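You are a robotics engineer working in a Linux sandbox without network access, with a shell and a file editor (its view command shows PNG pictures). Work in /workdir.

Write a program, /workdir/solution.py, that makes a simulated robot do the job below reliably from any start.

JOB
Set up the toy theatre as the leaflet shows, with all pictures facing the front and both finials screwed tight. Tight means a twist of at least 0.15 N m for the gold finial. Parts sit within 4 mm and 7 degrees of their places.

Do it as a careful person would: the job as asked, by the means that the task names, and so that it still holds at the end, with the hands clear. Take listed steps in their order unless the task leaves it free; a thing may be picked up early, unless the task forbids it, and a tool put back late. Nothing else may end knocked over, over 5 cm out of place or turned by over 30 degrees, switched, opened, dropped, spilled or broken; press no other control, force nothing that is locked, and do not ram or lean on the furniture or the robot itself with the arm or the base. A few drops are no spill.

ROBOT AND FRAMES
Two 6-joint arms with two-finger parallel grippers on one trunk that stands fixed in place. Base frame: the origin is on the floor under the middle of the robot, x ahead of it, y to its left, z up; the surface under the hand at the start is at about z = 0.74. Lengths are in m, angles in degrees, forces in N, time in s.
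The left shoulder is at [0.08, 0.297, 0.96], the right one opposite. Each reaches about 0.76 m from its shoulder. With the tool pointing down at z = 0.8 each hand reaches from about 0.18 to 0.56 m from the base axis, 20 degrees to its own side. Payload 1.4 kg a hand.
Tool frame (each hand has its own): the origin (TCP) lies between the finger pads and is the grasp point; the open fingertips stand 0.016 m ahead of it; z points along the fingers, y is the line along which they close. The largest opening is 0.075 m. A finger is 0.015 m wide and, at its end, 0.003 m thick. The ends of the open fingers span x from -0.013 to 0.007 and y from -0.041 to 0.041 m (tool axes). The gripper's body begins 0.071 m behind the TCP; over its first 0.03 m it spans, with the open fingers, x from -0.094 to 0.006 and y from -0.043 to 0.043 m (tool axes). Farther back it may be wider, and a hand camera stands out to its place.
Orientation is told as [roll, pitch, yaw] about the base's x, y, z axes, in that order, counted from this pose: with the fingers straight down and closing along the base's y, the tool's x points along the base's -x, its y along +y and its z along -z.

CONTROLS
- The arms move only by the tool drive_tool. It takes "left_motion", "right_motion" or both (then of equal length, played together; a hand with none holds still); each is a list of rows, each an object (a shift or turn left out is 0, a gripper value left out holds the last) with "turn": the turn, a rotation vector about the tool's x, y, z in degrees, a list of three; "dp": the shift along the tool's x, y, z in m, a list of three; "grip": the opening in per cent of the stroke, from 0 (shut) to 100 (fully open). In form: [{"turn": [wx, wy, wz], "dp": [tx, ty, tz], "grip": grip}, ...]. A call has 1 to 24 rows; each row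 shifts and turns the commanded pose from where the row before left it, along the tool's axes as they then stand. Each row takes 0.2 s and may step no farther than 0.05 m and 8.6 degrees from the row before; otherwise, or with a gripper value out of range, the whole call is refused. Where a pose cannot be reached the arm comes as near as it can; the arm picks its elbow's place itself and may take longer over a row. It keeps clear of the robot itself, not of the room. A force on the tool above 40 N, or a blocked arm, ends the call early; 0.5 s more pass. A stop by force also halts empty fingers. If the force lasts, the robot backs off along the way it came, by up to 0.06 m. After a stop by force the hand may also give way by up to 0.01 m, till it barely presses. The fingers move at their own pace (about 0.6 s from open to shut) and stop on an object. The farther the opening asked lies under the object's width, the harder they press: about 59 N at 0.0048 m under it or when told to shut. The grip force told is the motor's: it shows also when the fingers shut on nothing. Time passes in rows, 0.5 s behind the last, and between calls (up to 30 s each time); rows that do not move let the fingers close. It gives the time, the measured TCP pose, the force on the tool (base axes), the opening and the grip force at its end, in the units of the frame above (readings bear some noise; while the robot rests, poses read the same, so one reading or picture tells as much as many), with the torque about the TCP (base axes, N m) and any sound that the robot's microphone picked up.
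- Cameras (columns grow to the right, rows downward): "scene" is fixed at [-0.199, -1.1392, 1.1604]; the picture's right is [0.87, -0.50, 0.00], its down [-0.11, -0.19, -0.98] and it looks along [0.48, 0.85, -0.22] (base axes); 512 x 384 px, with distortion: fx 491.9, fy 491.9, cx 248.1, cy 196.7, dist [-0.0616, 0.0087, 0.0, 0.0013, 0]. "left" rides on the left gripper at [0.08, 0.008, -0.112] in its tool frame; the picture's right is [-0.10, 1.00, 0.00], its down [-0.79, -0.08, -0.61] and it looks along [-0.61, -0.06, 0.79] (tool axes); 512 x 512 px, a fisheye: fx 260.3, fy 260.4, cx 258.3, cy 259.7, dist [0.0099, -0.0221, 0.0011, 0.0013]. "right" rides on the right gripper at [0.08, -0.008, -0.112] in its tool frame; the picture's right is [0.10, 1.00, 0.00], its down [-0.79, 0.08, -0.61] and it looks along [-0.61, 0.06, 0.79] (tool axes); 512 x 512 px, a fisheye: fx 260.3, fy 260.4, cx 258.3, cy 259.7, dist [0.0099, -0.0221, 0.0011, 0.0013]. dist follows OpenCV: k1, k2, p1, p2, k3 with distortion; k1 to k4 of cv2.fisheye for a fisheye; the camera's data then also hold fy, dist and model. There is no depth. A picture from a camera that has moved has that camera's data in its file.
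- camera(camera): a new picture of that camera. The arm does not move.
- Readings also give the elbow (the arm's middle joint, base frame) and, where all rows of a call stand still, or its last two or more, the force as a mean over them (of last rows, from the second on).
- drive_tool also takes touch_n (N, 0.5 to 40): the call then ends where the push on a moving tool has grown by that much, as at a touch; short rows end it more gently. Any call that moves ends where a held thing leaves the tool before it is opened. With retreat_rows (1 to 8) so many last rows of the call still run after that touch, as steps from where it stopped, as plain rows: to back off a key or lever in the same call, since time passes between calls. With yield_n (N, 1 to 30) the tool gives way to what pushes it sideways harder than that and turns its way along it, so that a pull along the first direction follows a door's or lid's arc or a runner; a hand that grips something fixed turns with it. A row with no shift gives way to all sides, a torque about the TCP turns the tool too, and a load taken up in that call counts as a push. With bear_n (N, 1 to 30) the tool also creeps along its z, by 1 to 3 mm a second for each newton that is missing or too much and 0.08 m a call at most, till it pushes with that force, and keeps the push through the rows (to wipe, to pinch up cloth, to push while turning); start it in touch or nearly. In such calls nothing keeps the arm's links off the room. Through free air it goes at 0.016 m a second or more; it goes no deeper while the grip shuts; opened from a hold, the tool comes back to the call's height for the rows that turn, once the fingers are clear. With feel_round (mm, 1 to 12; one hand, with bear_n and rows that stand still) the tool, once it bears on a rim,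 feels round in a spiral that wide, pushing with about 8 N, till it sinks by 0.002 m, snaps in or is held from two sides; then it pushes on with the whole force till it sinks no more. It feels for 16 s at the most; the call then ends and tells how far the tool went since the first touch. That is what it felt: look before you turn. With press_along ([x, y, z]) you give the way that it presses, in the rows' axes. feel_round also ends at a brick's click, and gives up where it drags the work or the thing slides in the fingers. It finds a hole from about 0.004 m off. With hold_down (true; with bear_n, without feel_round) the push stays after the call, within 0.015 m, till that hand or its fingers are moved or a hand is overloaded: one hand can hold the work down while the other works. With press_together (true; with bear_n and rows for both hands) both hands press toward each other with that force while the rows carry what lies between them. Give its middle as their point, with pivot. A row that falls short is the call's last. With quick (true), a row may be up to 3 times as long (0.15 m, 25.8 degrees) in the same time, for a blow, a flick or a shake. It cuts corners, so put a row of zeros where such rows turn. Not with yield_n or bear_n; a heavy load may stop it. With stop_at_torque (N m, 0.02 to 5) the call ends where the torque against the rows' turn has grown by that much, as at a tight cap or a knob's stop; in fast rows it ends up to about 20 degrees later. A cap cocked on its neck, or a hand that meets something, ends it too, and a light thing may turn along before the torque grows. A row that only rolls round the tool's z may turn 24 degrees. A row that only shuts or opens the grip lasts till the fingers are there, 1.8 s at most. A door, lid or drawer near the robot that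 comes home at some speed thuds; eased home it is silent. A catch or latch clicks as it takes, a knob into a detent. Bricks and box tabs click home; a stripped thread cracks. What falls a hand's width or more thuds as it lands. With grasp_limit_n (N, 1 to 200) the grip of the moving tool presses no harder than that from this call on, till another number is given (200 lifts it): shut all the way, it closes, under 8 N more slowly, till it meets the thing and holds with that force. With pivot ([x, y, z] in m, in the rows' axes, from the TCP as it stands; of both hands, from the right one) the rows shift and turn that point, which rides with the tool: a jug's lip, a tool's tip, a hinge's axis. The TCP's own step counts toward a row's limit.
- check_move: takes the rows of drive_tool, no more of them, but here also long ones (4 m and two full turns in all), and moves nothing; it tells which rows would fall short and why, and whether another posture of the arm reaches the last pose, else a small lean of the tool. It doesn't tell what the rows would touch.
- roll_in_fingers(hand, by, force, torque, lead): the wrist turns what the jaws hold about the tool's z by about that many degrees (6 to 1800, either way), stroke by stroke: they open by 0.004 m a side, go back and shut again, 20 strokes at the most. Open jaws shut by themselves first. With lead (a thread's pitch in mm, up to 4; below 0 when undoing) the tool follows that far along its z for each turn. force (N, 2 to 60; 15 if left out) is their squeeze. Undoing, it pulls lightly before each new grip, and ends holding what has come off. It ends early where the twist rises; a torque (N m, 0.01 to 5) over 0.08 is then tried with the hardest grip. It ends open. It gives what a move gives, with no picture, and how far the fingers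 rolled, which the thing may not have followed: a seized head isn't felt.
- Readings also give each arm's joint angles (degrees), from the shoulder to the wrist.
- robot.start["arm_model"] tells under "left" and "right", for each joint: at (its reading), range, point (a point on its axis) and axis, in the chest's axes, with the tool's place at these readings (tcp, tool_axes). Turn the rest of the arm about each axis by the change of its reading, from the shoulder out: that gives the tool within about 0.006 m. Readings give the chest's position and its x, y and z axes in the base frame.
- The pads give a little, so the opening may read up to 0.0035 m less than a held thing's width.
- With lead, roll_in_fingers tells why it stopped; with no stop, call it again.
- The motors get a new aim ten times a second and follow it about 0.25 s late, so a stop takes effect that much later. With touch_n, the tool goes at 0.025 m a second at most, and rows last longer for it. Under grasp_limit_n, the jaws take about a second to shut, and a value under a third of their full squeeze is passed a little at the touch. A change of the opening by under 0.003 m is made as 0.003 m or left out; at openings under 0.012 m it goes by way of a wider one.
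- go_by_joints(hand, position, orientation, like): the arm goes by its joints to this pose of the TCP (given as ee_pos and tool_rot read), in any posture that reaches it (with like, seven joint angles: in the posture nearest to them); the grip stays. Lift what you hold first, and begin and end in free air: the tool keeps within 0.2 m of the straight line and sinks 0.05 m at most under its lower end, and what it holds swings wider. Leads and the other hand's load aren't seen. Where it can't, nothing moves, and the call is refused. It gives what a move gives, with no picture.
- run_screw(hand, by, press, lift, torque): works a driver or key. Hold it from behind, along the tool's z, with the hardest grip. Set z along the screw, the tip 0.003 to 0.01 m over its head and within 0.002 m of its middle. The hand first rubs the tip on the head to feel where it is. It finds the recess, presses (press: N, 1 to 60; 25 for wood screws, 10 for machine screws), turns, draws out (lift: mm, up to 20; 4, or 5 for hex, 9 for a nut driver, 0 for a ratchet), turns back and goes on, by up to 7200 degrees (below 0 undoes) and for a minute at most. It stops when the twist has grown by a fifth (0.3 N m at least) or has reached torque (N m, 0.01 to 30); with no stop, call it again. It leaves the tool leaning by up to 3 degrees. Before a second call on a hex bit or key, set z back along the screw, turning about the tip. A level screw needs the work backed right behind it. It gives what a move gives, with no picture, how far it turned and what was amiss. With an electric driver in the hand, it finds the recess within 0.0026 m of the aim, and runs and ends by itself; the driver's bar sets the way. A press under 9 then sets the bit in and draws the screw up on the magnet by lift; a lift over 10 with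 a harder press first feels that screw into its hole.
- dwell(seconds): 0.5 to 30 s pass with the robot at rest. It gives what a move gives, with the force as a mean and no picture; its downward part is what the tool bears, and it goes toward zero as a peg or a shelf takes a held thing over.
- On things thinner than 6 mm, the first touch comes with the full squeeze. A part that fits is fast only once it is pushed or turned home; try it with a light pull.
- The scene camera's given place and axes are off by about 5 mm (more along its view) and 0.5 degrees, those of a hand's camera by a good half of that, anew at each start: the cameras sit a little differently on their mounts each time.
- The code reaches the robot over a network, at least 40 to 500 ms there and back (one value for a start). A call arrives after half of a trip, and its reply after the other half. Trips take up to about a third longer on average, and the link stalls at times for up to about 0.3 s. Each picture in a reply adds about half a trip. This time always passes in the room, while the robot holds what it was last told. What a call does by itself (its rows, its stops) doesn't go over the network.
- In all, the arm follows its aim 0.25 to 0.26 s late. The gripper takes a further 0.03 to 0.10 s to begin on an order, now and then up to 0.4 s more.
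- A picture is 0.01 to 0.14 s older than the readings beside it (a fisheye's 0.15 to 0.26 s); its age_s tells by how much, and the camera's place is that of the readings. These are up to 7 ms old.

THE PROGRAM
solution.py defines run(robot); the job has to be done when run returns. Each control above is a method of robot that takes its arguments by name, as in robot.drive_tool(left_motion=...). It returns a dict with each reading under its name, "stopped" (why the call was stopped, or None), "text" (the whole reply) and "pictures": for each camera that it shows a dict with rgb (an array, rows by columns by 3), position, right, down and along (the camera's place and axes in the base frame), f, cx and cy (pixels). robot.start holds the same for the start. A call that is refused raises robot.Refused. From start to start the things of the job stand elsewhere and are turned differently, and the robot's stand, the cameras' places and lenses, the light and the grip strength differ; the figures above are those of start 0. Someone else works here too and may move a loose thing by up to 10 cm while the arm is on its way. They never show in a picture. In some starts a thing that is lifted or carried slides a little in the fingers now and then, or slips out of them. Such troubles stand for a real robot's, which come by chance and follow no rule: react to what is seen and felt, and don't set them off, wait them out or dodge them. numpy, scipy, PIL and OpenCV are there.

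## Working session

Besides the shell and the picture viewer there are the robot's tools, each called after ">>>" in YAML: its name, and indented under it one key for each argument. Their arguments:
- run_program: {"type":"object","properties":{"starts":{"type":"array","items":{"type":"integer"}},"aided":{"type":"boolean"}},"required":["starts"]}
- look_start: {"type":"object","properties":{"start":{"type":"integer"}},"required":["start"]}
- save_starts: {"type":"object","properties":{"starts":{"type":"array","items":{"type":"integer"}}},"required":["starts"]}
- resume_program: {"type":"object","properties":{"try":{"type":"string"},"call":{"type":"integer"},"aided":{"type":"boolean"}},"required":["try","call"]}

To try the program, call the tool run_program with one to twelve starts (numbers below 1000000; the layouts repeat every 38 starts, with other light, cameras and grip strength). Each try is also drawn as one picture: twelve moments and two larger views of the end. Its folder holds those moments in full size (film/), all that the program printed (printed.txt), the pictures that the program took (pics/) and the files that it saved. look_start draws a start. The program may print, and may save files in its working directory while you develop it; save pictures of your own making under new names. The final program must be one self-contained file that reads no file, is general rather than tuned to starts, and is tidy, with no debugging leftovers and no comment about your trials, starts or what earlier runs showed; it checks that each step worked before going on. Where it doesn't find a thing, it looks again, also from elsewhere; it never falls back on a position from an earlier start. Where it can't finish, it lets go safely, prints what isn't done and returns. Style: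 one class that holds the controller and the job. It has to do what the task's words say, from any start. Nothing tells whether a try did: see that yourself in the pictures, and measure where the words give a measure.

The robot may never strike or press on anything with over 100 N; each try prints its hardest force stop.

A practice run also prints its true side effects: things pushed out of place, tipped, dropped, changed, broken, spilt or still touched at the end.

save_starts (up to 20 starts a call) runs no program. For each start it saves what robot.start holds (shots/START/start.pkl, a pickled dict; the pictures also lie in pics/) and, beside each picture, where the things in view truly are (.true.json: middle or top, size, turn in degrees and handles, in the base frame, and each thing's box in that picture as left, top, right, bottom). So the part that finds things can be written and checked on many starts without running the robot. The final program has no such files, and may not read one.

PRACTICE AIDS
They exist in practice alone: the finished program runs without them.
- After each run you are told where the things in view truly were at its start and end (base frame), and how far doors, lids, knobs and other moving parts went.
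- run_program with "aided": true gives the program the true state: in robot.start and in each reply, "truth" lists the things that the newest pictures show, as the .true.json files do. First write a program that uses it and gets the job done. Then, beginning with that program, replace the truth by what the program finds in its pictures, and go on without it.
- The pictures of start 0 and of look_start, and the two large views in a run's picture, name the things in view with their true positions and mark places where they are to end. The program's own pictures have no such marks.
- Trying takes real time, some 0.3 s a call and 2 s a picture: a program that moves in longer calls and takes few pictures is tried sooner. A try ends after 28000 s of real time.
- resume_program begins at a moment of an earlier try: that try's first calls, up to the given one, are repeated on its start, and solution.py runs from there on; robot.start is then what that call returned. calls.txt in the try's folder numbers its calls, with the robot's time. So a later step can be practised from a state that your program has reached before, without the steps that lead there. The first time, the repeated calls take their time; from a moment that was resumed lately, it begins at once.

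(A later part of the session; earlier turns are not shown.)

>>> run_program:
  starts: [4,5,7,12,15,17,19,25,29,33,36,37]

```text
start 4: the program ran to its end; ended at 20 s after 8 calls; force stops 0; side effects: none; picture: runs/012_start4/film.png
truly, at the start (base frame, m): flower bank cutout middle [0.383, 0.17, 0.765], turned -90.0 degrees; creature cutout middle [0.437, 0.169, 0.796], turned -90.0 degrees; oak tree cutout middle [0.493, 0.22, 0.804], turned -90.0 degrees; pine tree cutout middle [0.493, 0.12, 0.8], turned -90.0 degrees; tower cutout middle [0.49, -0.365, 0.81], turned -90.0 degrees; mountain cutout middle [0.551, 0.17, 0.791], turned -90.0 degrees; night sky cutout middle [0.609, 0.17, 0.815], turned -90.0 degrees; left curtain post middle [0.647, -0.421, 0.756], turned 174.0 degrees; right curtain post middle [0.615, -0.34, 0.754], turned -66.0 degrees; theatre arch middle [0.336, -0.073, 0.76], turned 74.0 degrees; gold finial middle [0.373, -0.261, 0.759], turned 109.0 degrees; gold finial middle [0.387, -0.377, 0.759], turned -18.0 degrees; theatre parts board middle [0.495, -0.08, 0.752], turned -90.0 degrees; theatre stage middle [0.52, -0.08, 0.755], turned -90.0 degrees
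truly, at the end (base frame, m): flower bank cutout middle [0.383, 0.17, 0.765], turned -90.0 degrees; creature cutout middle [0.437, 0.169, 0.796], turned -90.0 degrees; oak tree cutout middle [0.493, 0.22, 0.804], turned -90.0 degrees; pine tree cutout middle [0.493, 0.12, 0.8], turned -90.0 degrees; tower cutout middle [0.49, -0.365, 0.81], turned -90.0 degrees; mountain cutout middle [0.551, 0.17, 0.791], turned -90.0 degrees; night sky cutout middle [0.609, 0.17, 0.815], turned -90.0 degrees; left curtain post middle [0.647, -0.421, 0.756], turned 174.0 degrees; right curtain post middle [0.615, -0.34, 0.754], turned -66.0 degrees; theatre arch middle [0.336, -0.073, 0.76], turned 74.0 degrees; gold finial middle [0.373, -0.261, 0.759], turned 109.0 degrees; gold finial middle [0.387, -0.377, 0.759], turned -18.0 degrees; theatre stage middle [0.52, -0.08, 0.755], turned -90.0 degrees; theatre parts board middle [0.495, -0.08, 0.752], turned -90.0 degrees; folded red t-shirt middle [0.65, -0.615, 0.771], turned -89.0 degrees; folded red t-shirt middle [0.66, -0.611, 0.75], turned -91.0 degrees
real 23s

start 5: the program ran to its end; ended at 16 s after 8 calls; force stops 0; side effects: none; picture: runs/012_start5/film.png
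truly, at the start (base frame, m): flower bank cutout middle [0.383, 0.17, 0.765], turned -90.0 degrees; creature cutout middle [0.437, 0.169, 0.796], turned -90.0 degrees; oak tree cutout middle [0.493, 0.22, 0.804], turned -90.0 degrees; pine tree cutout middle [0.493, 0.12, 0.8], turned -90.0 degrees; tower cutout middle [0.49, -0.365, 0.81], turned -90.0 degrees; mountain cutout middle [0.551, 0.17, 0.791], turned -90.0 degrees; night sky cutout middle [0.609, 0.17, 0.815], turned -90.0 degrees; left curtain post middle [0.653, -0.393, 0.752], turned -160.0 degrees; right curtain post middle [0.487, -0.5, 0.761], turned -67.0 degrees; theatre arch middle [0.344, -0.204, 0.76], turned -92.0 degrees; gold finial middle [0.4, -0.315, 0.759], turned -90.0 degrees; gold finial middle [0.4, -0.395, 0.759], turned -90.0 degrees
truly, at the end (base frame, m): flower bank cutout middle [0.383, 0.17, 0.765], turned -90.0 degrees; creature cutout middle [0.437, 0.169, 0.796], turned -90.0 degrees; oak tree cutout middle [0.493, 0.22, 0.804], turned -90.0 degrees; pine tree cutout middle [0.493, 0.12, 0.8], turned -90.0 degrees; tower cutout middle [0.49, -0.365, 0.81], turned -90.0 degrees; mountain cutout middle [0.551, 0.17, 0.791], turned -90.0 degrees; night sky cutout middle [0.609, 0.17, 0.815], turned -90.0 degrees; left curtain post middle [0.653, -0.393, 0.752], turned -160.0 degrees; right curtain post middle [0.487, -0.5, 0.761], turned -67.0 degrees; theatre arch middle [0.344, -0.204, 0.76], turned -92.0 degrees; gold finial middle [0.4, -0.315, 0.759], turned -90.0 degrees; gold finial middle [0.4, -0.395, 0.759], turned -90.0 degrees; theatre stage middle [0.52, -0.08, 0.755], turned -90.0 degrees; theatre parts board middle [0.495, -0.08, 0.752], turned -90.0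 degrees; folded red t-shirt middle [0.65, -0.614, 0.771], turned -89.0 degrees; folded red t-shirt middle [0.66, -0.61, 0.75], turned -91.0 degrees
real 19s

start 7: the program ran to its end; ended at 18 s after 8 calls; force stops 0; side effects: none; picture: runs/012_start7/film.png
truly, at the start (base frame, m): flower bank cutout middle [0.233, 0.27, 0.765], turned -90.0 degrees; creature cutout middle [0.287, 0.269, 0.796], turned -90.0 degrees; oak tree cutout middle [0.343, 0.32, 0.804], turned -90.0 degrees; pine tree cutout middle [0.343, 0.22, 0.8], turned -90.0 degrees; tower cutout middle [0.34, -0.265, 0.81], turned -90.0 degrees; mountain cutout middle [0.401, 0.27, 0.791], turned -90.0 degrees; night sky cutout middle [0.459, 0.27, 0.815], turned -90.0 degrees; left curtain post middle [0.445, -0.223, 0.829], turned -91.0 degrees; right curtain post middle [0.42, -0.23, 0.778], turned 73.0 degrees; theatre arch middle [0.345, -0.15, 0.774], turned -180.0 degrees; gold finial middle [0.267, -0.209, 0.759], turned 176.0 degrees; gold finial middle [0.252, -0.262, 0.759], turned 26.0 degrees; theatre stage middle [0.37, 0.02, 0.755], turned -90.0 degrees; theatre parts board middle [0.345, 0.02, 0.752], turned -90.0 degrees; theatre leaflet middle [0.643, -0.064, 0.873], turned -93.0 degrees
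truly, at the end (base frame, m): flower bank cutout middle [0.233, 0.27, 0.765], turned -90.0 degrees; creature cutout middle [0.287, 0.269, 0.796], turned -90.0 degrees; oak tree cutout middle [0.343, 0.32, 0.804], turned -90.0 degrees; pine tree cutout middle [0.343, 0.22, 0.8], turned -90.0 degrees; tower cutout middle [0.34, -0.265, 0.81], turned -90.0 degrees; mountain cutout middle [0.401, 0.27, 0.791], turned -90.0 degrees; night sky cutout middle [0.459, 0.27, 0.815], turned -90.0 degrees; left curtain post middle [0.445, -0.223, 0.829], turned -91.0 degrees; right curtain post middle [0.42, -0.23, 0.778], turned 73.0 degrees; theatre arch middle [0.345, -0.15, 0.774], turned -180.0 degrees; gold finial middle [0.267, -0.209, 0.759], turned 176.0 degrees; gold finial middle [0.252, -0.262, 0.759], turned 26.0 degrees; theatre stage middle [0.37, 0.02, 0.755], turned -90.0 degrees; theatre parts board middle [0.345, 0.02, 0.752], turned -90.0 degrees; folded red t-shirt middle [0.5, -0.514, 0.771], turned -89.0 degrees; folded red t-shirt middle [0.51, -0.51, 0.75], turned -91.0 degrees
real 24s

start 12: the program ran to its end; ended at 16 s after 8 calls; force stops 0; side effects: none; picture: runs/012_start12/film.png
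truly, at the start (base frame, m): flower bank cutout middle [0.383, 0.27, 0.765], turned -90.0 degrees; creature cutout middle [0.437, 0.269, 0.796], turned -90.0 degrees; oak tree cutout middle [0.493, 0.32, 0.804], turned -90.0 degrees; pine tree cutout middle [0.493, 0.22, 0.8], turned -90.0 degrees; tower cutout middle [0.49, -0.265, 0.81], turned -90.0 degrees; mountain cutout middle [0.551, 0.27, 0.791], turned -90.0 degrees; night sky cutout middle [0.609, 0.27, 0.815], turned -90.0 degrees; left curtain post middle [0.595, -0.223, 0.829], turned -90.0 degrees; right curtain post middle [0.5, -0.341, 0.767], turned 103.0 degrees; theatre arch middle [0.495, -0.15, 0.774], turned -180.0 degrees; gold finial middle [0.4, -0.215, 0.759], turned -90.0 degrees; gold finial middle [0.4, -0.295, 0.759], turned -90.0 degrees; folded red t-shirt middle [0.65, -0.514, 0.771], turned -89.0 degrees; folded red t-shirt middle [0.66, -0.51, 0.75], turned -91.0 degrees
truly, at the end (base frame, m): flower bank cutout middle [0.383, 0.27, 0.765], turned -90.0 degrees; creature cutout middle [0.437, 0.269, 0.796], turned -90.0 degrees; oak tree cutout middle [0.493, 0.32, 0.804], turned -90.0 degrees; pine tree cutout middle [0.493, 0.22, 0.8], turned -90.0 degrees; tower cutout middle [0.49, -0.265, 0.81], turned -90.0 degrees; mountain cutout middle [0.551, 0.27, 0.791], turned -90.0 degrees; night sky cutout middle [0.609, 0.27, 0.815], turned -90.0 degrees; left curtain post middle [0.595, -0.223, 0.829], turned -90.0 degrees; right curtain post middle [0.5, -0.341, 0.767], turned 103.0 degrees; theatre arch middle [0.495, -0.15, 0.774], turned -180.0 degrees; gold finial middle [0.4, -0.215, 0.759], turned -90.0 degrees; gold finial middle [0.4, -0.295, 0.759], turned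 -90.0 degrees; theatre stage middle [0.52, 0.02, 0.755], turned -90.0 degrees; theatre parts board middle [0.495, 0.02, 0.752], turned -90.0 degrees; folded red t-shirt middle [0.65, -0.514, 0.771], turned -89.0 degrees; folded red t-shirt middle [0.66, -0.51, 0.75], turned -91.0 degrees
real 21s

start 15: the program ran to its end; ended at 19 s after 8 calls; force stops 0; side effects: none; picture: runs/012_start15/film.png
truly, at the start (base frame, m): flower bank cutout middle [0.333, 0.22, 0.765], turned -90.0 degrees; creature cutout middle [0.387, 0.219, 0.796], turned -90.0 degrees; oak tree cutout middle [0.443, 0.27, 0.804], turned -90.0 degrees; pine tree cutout middle [0.443, 0.17, 0.8], turned -90.0 degrees; tower cutout middle [0.445, -0.315, 0.81], turned -90.0 degrees; mountain cutout middle [0.501, 0.22, 0.791], turned -90.0 degrees; night sky cutout middle [0.559, 0.22, 0.815], turned -90.0 degrees; left curtain post middle [0.303, -0.153, 0.754], turned -61.0 degrees; right curtain post middle [0.466, -0.402, 0.77], turned -138.0 degrees; theatre arch middle [0.445, -0.2, 0.774], turned 180.0 degrees; gold finial middle [0.35, -0.265, 0.759], turned -90.0 degrees; gold finial middle [0.364, -0.343, 0.759], turned -176.0 degrees; theatre parts board middle [0.445, -0.03, 0.752], turned -90.0 degrees; theatre stage middle [0.47, -0.03, 0.755], turned -90.0 degrees
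truly, at the end (base frame, m): flower bank cutout middle [0.333, 0.22, 0.765], turned -90.0 degrees; creature cutout middle [0.387, 0.219, 0.796], turned -90.0 degrees; oak tree cutout middle [0.443, 0.27, 0.804], turned -90.0 degrees; pine tree cutout middle [0.443, 0.17, 0.8], turned -90.0 degrees; tower cutout middle [0.445, -0.315, 0.81], turned -90.0 degrees; mountain cutout middle [0.501, 0.22, 0.791], turned -90.0 degrees; night sky cutout middle [0.559, 0.22, 0.815], turned -90.0 degrees; left curtain post middle [0.303, -0.153, 0.754], turned -61.0 degrees; right curtain post middle [0.466, -0.402, 0.77], turned -138.0 degrees; theatre arch middle [0.445, -0.2, 0.774], turned 180.0 degrees; gold finial middle [0.35, -0.265, 0.759], turned -90.0 degrees; gold finial middle [0.364, -0.343, 0.759], turned -176.0 degrees; theatre stage middle [0.47, -0.03, 0.755], turned -90.0 degrees; theatre parts board middle [0.445, -0.03, 0.752], turned -90.0 degrees; theatre leaflet middle [0.731, -0.19, 0.873], turned -89.0 degrees; folded red t-shirt middle [0.6, -0.565, 0.771], turned -89.0 degrees
real 24s

start 17: the program ran to its end; ended at 18 s after 8 calls; force stops 0; side effects: none; picture: runs/012_start17/film.png
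truly, at the start (base frame, m): flower bank cutout middle [0.333, 0.17, 0.765], turned -90.0 degrees; creature cutout middle [0.387, 0.169, 0.796], turned -90.0 degrees; oak tree cutout middle [0.443, 0.22, 0.804], turned -90.0 degrees; pine tree cutout middle [0.443, 0.12, 0.8], turned -90.0 degrees; tower cutout middle [0.44, -0.365, 0.81], turned -90.0 degrees; mountain cutout middle [0.501, 0.17, 0.791], turned -90.0 degrees; night sky cutout middle [0.559, 0.17, 0.815], turned -90.0 degrees; left curtain post middle [0.311, -0.172, 0.754], turned 137.0 degrees; right curtain post middle [0.655, -0.436, 0.751], turned -96.0 degrees; theatre arch middle [0.445, -0.25, 0.774], turned -180.0 degrees; gold finial middle [0.35, -0.315, 0.759], turned -90.0 degrees; gold finial middle [0.341, -0.404, 0.759], turned -122.0 degrees; theatre parts board middle [0.445, -0.08, 0.752], turned -90.0 degrees; theatre stage middle [0.47, -0.08, 0.755], turned -90.0 degrees
truly, at the end (base frame, m): flower bank cutout middle [0.333, 0.17, 0.765], turned -90.0 degrees; creature cutout middle [0.387, 0.169, 0.796], turned -90.0 degrees; oak tree cutout middle [0.443, 0.22, 0.804], turned -90.0 degrees; pine tree cutout middle [0.443, 0.12, 0.8], turned -90.0 degrees; tower cutout middle [0.44, -0.365, 0.81], turned -90.0 degrees; mountain cutout middle [0.501, 0.17, 0.791], turned -90.0 degrees; night sky cutout middle [0.559, 0.17, 0.815], turned -90.0 degrees; left curtain post middle [0.311, -0.172, 0.754], turned 137.0 degrees; right curtain post middle [0.655, -0.436, 0.751], turned -96.0 degrees; theatre arch middle [0.445, -0.25, 0.774], turned -180.0 degrees; gold finial middle [0.35, -0.315, 0.759], turned -90.0 degrees; gold finial middle [0.341, -0.404, 0.759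], turned -122.0 degrees; theatre stage middle [0.47, -0.08, 0.755], turned -90.0 degrees; theatre parts board middle [0.445, -0.08, 0.752], turned -90.0 degrees; folded red t-shirt middle [0.6, -0.614, 0.771], turned -89.0 degrees; folded red t-shirt middle [0.61, -0.61, 0.75], turned -91.0 degrees
real 24s

start 19: the program ran to its end; ended at 19 s after 8 calls; force stops 0; side effects: none; picture: runs/012_start19/film.png
truly, at the start (base frame, m): flower bank cutout middle [0.383, 0.17, 0.765], turned -90.0 degrees; creature cutout middle [0.437, 0.169, 0.796], turned -90.0 degrees; oak tree cutout middle [0.493, 0.22, 0.804], turned -90.0 degrees; pine tree cutout middle [0.493, 0.12, 0.8], turned -90.0 degrees; tower cutout middle [0.49, -0.365, 0.81], turned -90.0 degrees; mountain cutout middle [0.551, 0.17, 0.791], turned -90.0 degrees; night sky cutout middle [0.609, 0.17, 0.815], turned -90.0 degrees; left curtain post middle [0.616, -0.501, 0.759], turned 69.0 degrees; right curtain post middle [0.572, -0.359, 0.757], turned -14.0 degrees; theatre arch middle [0.495, -0.25, 0.774], turned -180.0 degrees; gold finial middle [0.381, -0.301, 0.759], turned 82.0 degrees; gold finial middle [0.367, -0.39, 0.759], turned -119.0 degrees; theatre parts board middle [0.495, -0.08, 0.752], turned -90.0 degrees; theatre stage middle [0.52, -0.08, 0.755], turned -90.0 degrees
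truly, at the end (base frame, m): creature cutout middle [0.437, 0.169, 0.796], turned -90.0 degrees; pine tree cutout middle [0.493, 0.12, 0.8], turned -90.0 degrees; tower cutout middle [0.49, -0.365, 0.81], turned -90.0 degrees; mountain cutout middle [0.551, 0.17, 0.791], turned -90.0 degrees; night sky cutout middle [0.609, 0.17, 0.815], turned -90.0 degrees; left curtain post middle [0.616, -0.501, 0.759], turned 69.0 degrees; right curtain post middle [0.572, -0.359, 0.757], turned -14.0 degrees; theatre arch middle [0.495, -0.25, 0.774], turned -180.0 degrees; gold finial middle [0.381, -0.301, 0.759], turned 82.0 degrees; gold finial middle [0.367, -0.39, 0.759], turned -119.0 degrees; theatre parts board middle [0.495, -0.08, 0.752], turned -90.0 degrees; theatre stage middle [0.52, -0.08, 0.755], turned -90.0 degrees; theatre leaflet middle [0.804, -0.193, 0.873], turned -88.0 degrees; folded red t-shirt middle [0.66, -0.611, 0.75], turned -91.0 degrees; folded red t-shirt middle [0.65, -0.653, 0.771], turned -91.0 degrees
real 22s

start 25: the program ran to its end; ended at 17 s after 8 calls; force stops 0; side effects: none; picture: runs/012_start25/film.png
truly, at the start (base frame, m): flower bank cutout middle [0.333, 0.22, 0.765], turned -90.0 degrees; creature cutout middle [0.387, 0.219, 0.796], turned -90.0 degrees; oak tree cutout middle [0.443, 0.27, 0.804], turned -90.0 degrees; pine tree cutout middle [0.443, 0.17, 0.8], turned -90.0 degrees; tower cutout middle [0.44, -0.315, 0.81], turned -90.0 degrees; mountain cutout middle [0.501, 0.22, 0.791], turned -90.0 degrees; night sky cutout middle [0.559, 0.22, 0.815], turned -90.0 degrees; left curtain post middle [0.302, -0.191, 0.755], turned -23.0 degrees; right curtain post middle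 [0.307, -0.411, 0.754], turned -36.0 degrees; theatre arch middle [0.445, -0.2, 0.774], turned 180.0 degrees; gold finial middle [0.35, -0.265, 0.759], turned -90.0 degrees; gold finial middle [0.356, -0.332, 0.759], turned 54.0 degrees; theatre parts board middle [0.445, -0.03, 0.752], turned -90.0 degrees; theatre stage middle [0.47, -0.03, 0.755], turned -90.0 degrees
truly, at the end (base frame, m): flower bank cutout middle [0.333, 0.22, 0.765], turned -90.0 degrees; creature cutout middle [0.387, 0.219, 0.796], turned -90.0 degrees; oak tree cutout middle [0.443, 0.27, 0.804], turned -90.0 degrees; pine tree cutout middle [0.443, 0.17, 0.8], turned -90.0 degrees; tower cutout middle [0.44, -0.315, 0.81], turned -90.0 degrees; mountain cutout middle [0.501, 0.22, 0.791], turned -90.0 degrees; night sky cutout middle [0.559, 0.22, 0.815], turned -90.0 degrees; left curtain post middle [0.302, -0.191, 0.755], turned -23.0 degrees; right curtain post middle [0.307, -0.411, 0.754], turned -36.0 degrees; theatre arch middle [0.445, -0.2, 0.774], turned 180.0 degrees; gold finial middle [0.35, -0.265, 0.759], turned -90.0 degrees; gold finial middle [0.356, -0.332, 0.759], turned 54.0 degrees; theatre stage middle [0.47, -0.03, 0.755], turned -90.0 degrees; theatre parts board middle [0.445, -0.03, 0.752], turned -90.0 degrees; theatre leaflet middle [0.758, -0.148, 0.873], turned -81.0 degrees; folded red t-shirt middle [0.6, -0.565, 0.771], turned -89.0 degrees
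real 20s

start 29: the program ran to its end; ended at 20 s after 8 calls; force stops 0; side effects: none; picture: runs/012_start29/film.png
truly, at the start (base frame, m): flower bank cutout middle [0.283, 0.17, 0.765], turned -90.0 degrees; creature cutout middle [0.337, 0.169, 0.796], turned -90.0 degrees; oak tree cutout middle [0.393, 0.22, 0.804], turned -90.0 degrees; pine tree cutout middle [0.393, 0.12, 0.8], turned -90.0 degrees; tower cutout middle [0.39, -0.365, 0.81], turned -90.0 degrees; mountain cutout middle [0.451, 0.17, 0.791], turned -90.0 degrees; night sky cutout middle [0.509, 0.17, 0.815], turned -90.0 degrees; left curtain post middle [0.561, -0.046, 0.751], turned -13.0 degrees; right curtain post middle [0.484, -0.386, 0.758], turned -76.0 degrees; theatre arch middle [0.395, -0.25, 0.774], turned 180.0 degrees; gold finial middle [0.318, -0.293, 0.759], turned -120.0 degrees; gold finial middle [0.3, -0.395, 0.759], turned -90.0 degrees; theatre parts board middle [0.395, -0.08, 0.752], turned -90.0 degrees; theatre stage middle [0.42, -0.08, 0.755], turned -90.0 degrees
truly, at the end (base frame, m): flower bank cutout middle [0.283, 0.17, 0.765], turned -90.0 degrees; creature cutout middle [0.337, 0.169, 0.796], turned -90.0 degrees; oak tree cutout middle [0.393, 0.22, 0.804], turned -90.0 degrees; pine tree cutout middle [0.393, 0.12, 0.8], turned -90.0 degrees; tower cutout middle [0.39, -0.365, 0.81], turned -90.0 degrees; mountain cutout middle [0.451, 0.17, 0.791], turned -90.0 degrees; night sky cutout middle [0.509, 0.17, 0.815], turned -90.0 degrees; left curtain post middle [0.561, -0.046, 0.751], turned -13.0 degrees; right curtain post middle [0.484, -0.386, 0.758], turned -76.0 degrees; theatre arch middle [0.395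, -0.25, 0.774], turned 180.0 degrees; gold finial middle [0.318, -0.293, 0.759], turned -120.0 degrees; gold finial middle [0.3, -0.395, 0.759], turned -90.0 degrees; theatre stage middle [0.42, -0.08, 0.755], turned -90.0 degrees; theatre parts board middle [0.395, -0.08, 0.752], turned -90.0 degrees; folded red t-shirt middle [0.55, -0.615, 0.771], turned -89.0 degrees; folded red t-shirt middle [0.56, -0.611, 0.75], turned -91.0 degrees
real 25s

start 33: the program ran to its end; ended at 15 s after 8 calls; force stops 0; side effects: none; picture: runs/012_start33/film.png
truly, at the start (base frame, m): flower bank cutout middle [0.283, 0.27, 0.765], turned -90.0 degrees; creature cutout middle [0.337, 0.269, 0.796], turned -90.0 degrees; oak tree cutout middle [0.393, 0.32, 0.804], turned -90.0 degrees; pine tree cutout middle [0.393, 0.22, 0.8], turned -90.0 degrees; tower cutout middle [0.39, -0.265, 0.81], turned -90.0 degrees; mountain cutout middle [0.451, 0.27, 0.791], turned -90.0 degrees; night sky cutout middle [0.509, 0.27, 0.815], turned -90.0 degrees; left curtain post middle [0.566, -0.287, 0.753], turned -114.0 degrees; right curtain post middle [0.509, -0.238, 0.77], turned -100.0 degrees; theatre arch middle [0.395, -0.15, 0.774], turned -180.0 degrees; gold finial middle [0.3, -0.215, 0.759], turned -90.0 degrees; gold finial middle [0.3, -0.295, 0.759], turned -90.0 degrees; folded red t-shirt middle [0.55, -0.515, 0.771], turned -89.0 degrees; folded red t-shirt middle [0.56, -0.511, 0.75], turned -91.0 degrees; theatre parts board middle [0.395, 0.02, 0.752], turned -90.0 degrees; theatre stage middle [0.42, 0.02, 0.755], turned -90.0 degrees
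truly, at the end (base frame, m): flower bank cutout middle [0.283, 0.27, 0.765], turned -90.0 degrees; oak tree cutout middle [0.393, 0.32, 0.804], turned -90.0 degrees; tower cutout middle [0.39, -0.265, 0.81], turned -90.0 degrees; mountain cutout middle [0.451, 0.27, 0.791], turned -90.0 degrees; night sky cutout middle [0.509, 0.27, 0.815], turned -90.0 degrees; left curtain post middle [0.566, -0.287, 0.753], turned -114.0 degrees; right curtain post middle [0.531, -0.233, 0.768], turned -19.0 degrees; theatre arch middle [0.395, -0.15, 0.774], turned -180.0 degrees; gold finial middle [0.3, -0.215, 0.759], turned -90.0 degrees; gold finial middle [0.3, -0.295, 0.759], turned -90.0 degrees; theatre stage middle [0.42, 0.02, 0.755], turned -90.0 degrees; theatre parts board middle [0.395, 0.02, 0.752], turned -90.0 degrees; folded red t-shirt middle [0.55, -0.515, 0.771], turned -89.0 degrees; folded red t-shirt middle [0.56, -0.511, 0.75], turned -91.0 degrees; theatre leaflet middle [0.726, -0.059, 0.873], turned -103.0 degrees
real 36s

start 36: the program ran to its end; ended at 15 s after 8 calls; force stops 0; side effects: none; picture: runs/012_start36/film.png
truly, at the start (base frame, m): flower bank cutout middle [0.433, 0.27, 0.765], turned -90.0 degrees; creature cutout middle [0.487, 0.269, 0.796], turned -90.0 degrees; oak tree cutout middle [0.543, 0.32, 0.804], turned -90.0 degrees; pine tree cutout middle [0.543, 0.22, 0.8], turned -90.0 degrees; tower cutout middle [0.54, -0.265, 0.81], turned -90.0 degrees; mountain cutout middle [0.601, 0.27, 0.791], turned -90.0 degrees; night sky cutout middle [0.659, 0.27, 0.815], turned -90.0 degrees; left curtain post middle [0.645, -0.223, 0.829], turned -90.0 degrees; right curtain post middle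 [0.372, -0.353, 0.751], turned 170.0 degrees; theatre arch middle [0.414, 0.027, 0.761], turned -82.0 degrees; gold finial middle [0.45, -0.215, 0.759], turned -90.0 degrees; gold finial middle [0.45, -0.295, 0.759], turned -90.0 degrees; theatre parts board middle [0.545, 0.02, 0.752], turned -90.0 degrees
truly, at the end (base frame, m): flower bank cutout middle [0.433, 0.27, 0.765], turned -90.0 degrees; creature cutout middle [0.487, 0.269, 0.796], turned -90.0 degrees; oak tree cutout middle [0.543, 0.32, 0.804], turned -90.0 degrees; pine tree cutout middle [0.543, 0.22, 0.8], turned -90.0 degrees; tower cutout middle [0.54, -0.265, 0.81], turned -90.0 degrees; mountain cutout middle [0.601, 0.27, 0.791], turned -90.0 degrees; night sky cutout middle [0.659, 0.27, 0.815], turned -90.0 degrees; left curtain post middle [0.645, -0.223, 0.829], turned -90.0 degrees; right curtain post middle [0.372, -0.353, 0.751], turned 170.0 degrees; theatre arch middle [0.414, 0.027, 0.761], turned -82.0 degrees; gold finial middle [0.45, -0.215, 0.759], turned -90.0 degrees; gold finial middle [0.45, -0.295, 0.759], turned -90.0 degrees; theatre stage middle [0.57, 0.02, 0.755], turned -90.0 degrees; theatre parts board middle [0.545, 0.02, 0.752], turned -90.0 degrees; theatre leaflet middle [0.822, 0.073, 0.873], turned -90.0 degrees; folded red t-shirt middle [0.7, -0.514, 0.771], turned -89.0 degrees
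real 17s

start 37: the program ran to its end; ended at 15 s after 8 calls; force stops 0; side effects: none; picture: runs/012_start37/film.png
truly, at the start (base frame, m): flower bank cutout middle [0.333, 0.22, 0.765], turned -90.0 degrees; creature cutout middle [0.387, 0.219, 0.796], turned -90.0 degrees; oak tree cutout middle [0.443, 0.27, 0.804], turned -90.0 degrees; pine tree cutout middle [0.443, 0.17, 0.8], turned -90.0 degrees; tower cutout middle [0.44, -0.315, 0.81], turned -90.0 degrees; mountain cutout middle [0.501, 0.22, 0.791], turned -90.0 degrees; night sky cutout middle [0.559, 0.22, 0.815], turned -90.0 degrees; left curtain post middle [0.433, -0.081, 0.785], turned 117.0 degrees; right curtain post middle [0.586, -0.289, 0.759], turned 131.0 degrees; theatre arch middle [0.445, -0.2, 0.774], turned -180.0 degrees; gold finial middle [0.359, -0.275, 0.759], turned 26.0 degrees; gold finial middle [0.359, -0.363, 0.759], turned 119.0 degrees; theatre parts board middle [0.445, -0.03, 0.752], turned -90.0 degrees; theatre stage middle [0.47, -0.03, 0.755], turned -90.0 degrees; folded red t-shirt middle [0.6, -0.564, 0.771], turned -89.0 degrees; folded red t-shirt middle [0.61, -0.56, 0.75], turned -91.0 degrees
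truly, at the end (base frame, m): pine tree cutout middle [0.443, 0.17, 0.8], turned -90.0 degrees; tower cutout middle [0.44, -0.315, 0.81], turned -90.0 degrees; mountain cutout middle [0.501, 0.22, 0.791], turned -90.0 degrees; night sky cutout middle [0.559, 0.22, 0.815], turned -90.0 degrees; left curtain post middle [0.433, -0.081, 0.785], turned 117.0 degrees; right curtain post middle [0.586, -0.289, 0.759], turned 131.0 degrees; theatre arch middle [0.445, -0.2, 0.774], turned -180.0 degrees; gold finial middle [0.359, -0.275, 0.759], turned 26.0 degrees; gold finial middle [0.359, -0.363, 0.759], turned 119.0 degrees; theatre stage middle [0.47, -0.03, 0.755], turned -90.0 degrees; theatre parts board middle [0.445, -0.03, 0.752], turned -90.0 degrees; folded red t-shirt middle [0.6, -0.564, 0.771], turned -89.0 degrees; folded red t-shirt middle [0.61, -0.56, 0.75], turned -91.0 degrees; theatre leaflet middle [0.769, -0.057, 0.873], turned -101.0 degrees
real 20s
```

```bash
cd /workdir && ls -la . dev tmp runs | head -150
```

```text
.:
total 108
drwxr-xr-x  9 agent agent  4096 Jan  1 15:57 .
drwxr-xr-x 22 root  root   4096 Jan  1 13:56 ..
-rw-r--r--  1 agent agent   546 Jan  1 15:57 build.py
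drwxr-xr-x  3 agent agent  4096 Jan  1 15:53 dev
drwxr-xr-x  3 agent agent  4096 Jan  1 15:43 dev_old
drwxr-xr-x  2 agent agent  4096 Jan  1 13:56 pics
drwxr-xr-x 23 agent agent  4096 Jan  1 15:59 runs
drwxr-xr-x 40 agent agent  4096 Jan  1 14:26 shots
-rw-r--r--  1 agent agent 60238 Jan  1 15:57 solution.py
drwxr-xr-x  3 agent agent  4096 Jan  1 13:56 start0
drwxr-xr-x  2 agent agent  4096 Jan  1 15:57 tmp

dev:
total 112
drwxr-xr-x 3 agent agent  4096 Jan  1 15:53 .
drwxr-xr-x 9 agent agent  4096 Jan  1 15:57 ..
drwxr-xr-x 2 agent agent  4096 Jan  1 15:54 __pycache__
-rw-r--r-- 1 agent agent 10351 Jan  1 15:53 arm.py
-rw-r--r-- 1 agent agent  5362 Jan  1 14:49 base.py
-rw-r--r-- 1 agent agent  1408 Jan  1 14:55 dbg.py
-rw-r--r-- 1 agent agent  5360 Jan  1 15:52 find.py
-rw-r--r-- 1 agent agent  4985 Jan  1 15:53 harness.py
-rw-r--r-- 1 agent agent 14179 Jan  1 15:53 job.py
-rw-r--r-- 1 agent agent  7072 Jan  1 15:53 kit.py
-rw-r--r-- 1 agent agent  3157 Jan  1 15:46 mfit.py
-rw-r--r-- 1 agent agent  2210 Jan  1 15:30 quick.py
-rw-r--r-- 1 agent agent 18335 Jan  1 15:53 see.py
-rw-r--r-- 1 agent agent   417 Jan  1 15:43 truth.py
-rw-r--r-- 1 agent agent  2901 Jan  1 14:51 vis.py

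runs:
total 92
drwxr-xr-x 23 agent agent 4096 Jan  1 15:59 .
drwxr-xr-x  9 agent agent 4096 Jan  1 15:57 ..
drwxr-xr-x  3 agent agent 4096 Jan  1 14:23 002_start1
drwxr-xr-x  4 agent agent 4096 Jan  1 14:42 004_start8
drwxr-xr-x  4 agent agent 4096 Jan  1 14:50 005_start23
drwxr-xr-x  4 agent agent 4096 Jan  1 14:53 006_start23
drwxr-xr-x  4 agent agent 4096 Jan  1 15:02 007_start8
drwxr-xr-x  4 agent agent 4096 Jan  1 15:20 008_start8
drwxr-xr-x  4 agent agent 4096 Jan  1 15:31 009_start0
drwxr-xr-x  4 agent agent 4096 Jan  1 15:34 010_start0
drwxr-xr-x  4 agent agent 4096 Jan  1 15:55 011_start2
drwxr-xr-x  5 agent agent 4096 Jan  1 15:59 012_start12
drwxr-xr-x  5 agent agent 4096 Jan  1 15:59 012_start15
drwxr-xr-x  5 agent agent 4096 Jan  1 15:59 012_start17
drwxr-xr-x  5 agent agent 4096 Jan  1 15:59 012_start19
drwxr-xr-x  5 agent agent 4096 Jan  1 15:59 012_start25
drwxr-xr-x  5 agent agent 4096 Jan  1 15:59 012_start29
drwxr-xr-x  5 agent agent 4096 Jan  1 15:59 012_start33
drwxr-xr-x  5 agent agent 4096 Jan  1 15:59 012_start36
drwxr-xr-x  5 agent agent 4096 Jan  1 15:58 012_start37
drwxr-xr-x  5 agent agent 4096 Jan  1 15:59 012_start4
drwxr-xr-x  5 agent agent 4096 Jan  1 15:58 012_start5
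drwxr-xr-x  5 agent agent 4096 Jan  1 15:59 012_start7

tmp:
total 128448
drwxr-xr-x 2 agent agent     4096 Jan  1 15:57 .
drwxr-xr-x 9 agent agent     4096 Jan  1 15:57 ..
-rw-r--r-- 1 agent agent  1962834 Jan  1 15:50 a.png
-rw-r--r-- 1 agent agent  2287478 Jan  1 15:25 b.png
-rw-r--r-- 1 agent agent     1489 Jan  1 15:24 board1.0.pkl
-rw-r--r-- 1 agent agent     1489 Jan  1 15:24 board2.2.pkl
-rw-r--r-- 1 agent agent     1614 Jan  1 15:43 c1.py
-rw-r--r-- 1 agent agent     1278 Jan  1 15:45 c2.py
-rw-r--r-- 1 agent agent 38136917 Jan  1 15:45 col.pkl
-rw-r--r-- 1 agent agent     1289 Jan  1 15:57 dry.py
-rw-r--r-- 1 agent agent      857 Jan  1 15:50 f1.py
-rw-r--r-- 1 agent agent      452 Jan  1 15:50 f2.py
-rw-r--r-- 1 agent agent      424 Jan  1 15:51 f3.py
-rw-r--r-- 1 agent agent  9462984 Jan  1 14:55 loc23.pkl
-rw-r--r-- 1 agent agent 79580683 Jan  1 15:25 loc8.pkl
-rw-r--r-- 1 agent agent      623 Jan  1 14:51 m1.py
-rw-r--r-- 1 agent agent     1209 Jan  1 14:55 m2.py
-rw-r--r-- 1 agent agent      431 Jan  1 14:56 m3.py
-rw-r--r-- 1 agent agent     1993 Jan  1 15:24 m4.py
-rw-r--r-- 1 agent agent     1237 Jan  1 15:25 m5.py
-rw-r--r-- 1 agent agent      932 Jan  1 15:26 m6.py
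-rw-r--r-- 1 agent agent      724 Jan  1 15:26 m7.py
-rw-r--r-- 1 agent agent     2703 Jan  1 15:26 m8.py
-rw-r--r-- 1 agent agent     2058 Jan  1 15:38 m9.py
-rw-r--r-- 1 agent agent      565 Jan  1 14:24 mont.py
-rw-r--r-- 1 agent agent      915 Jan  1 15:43 t1.py
```

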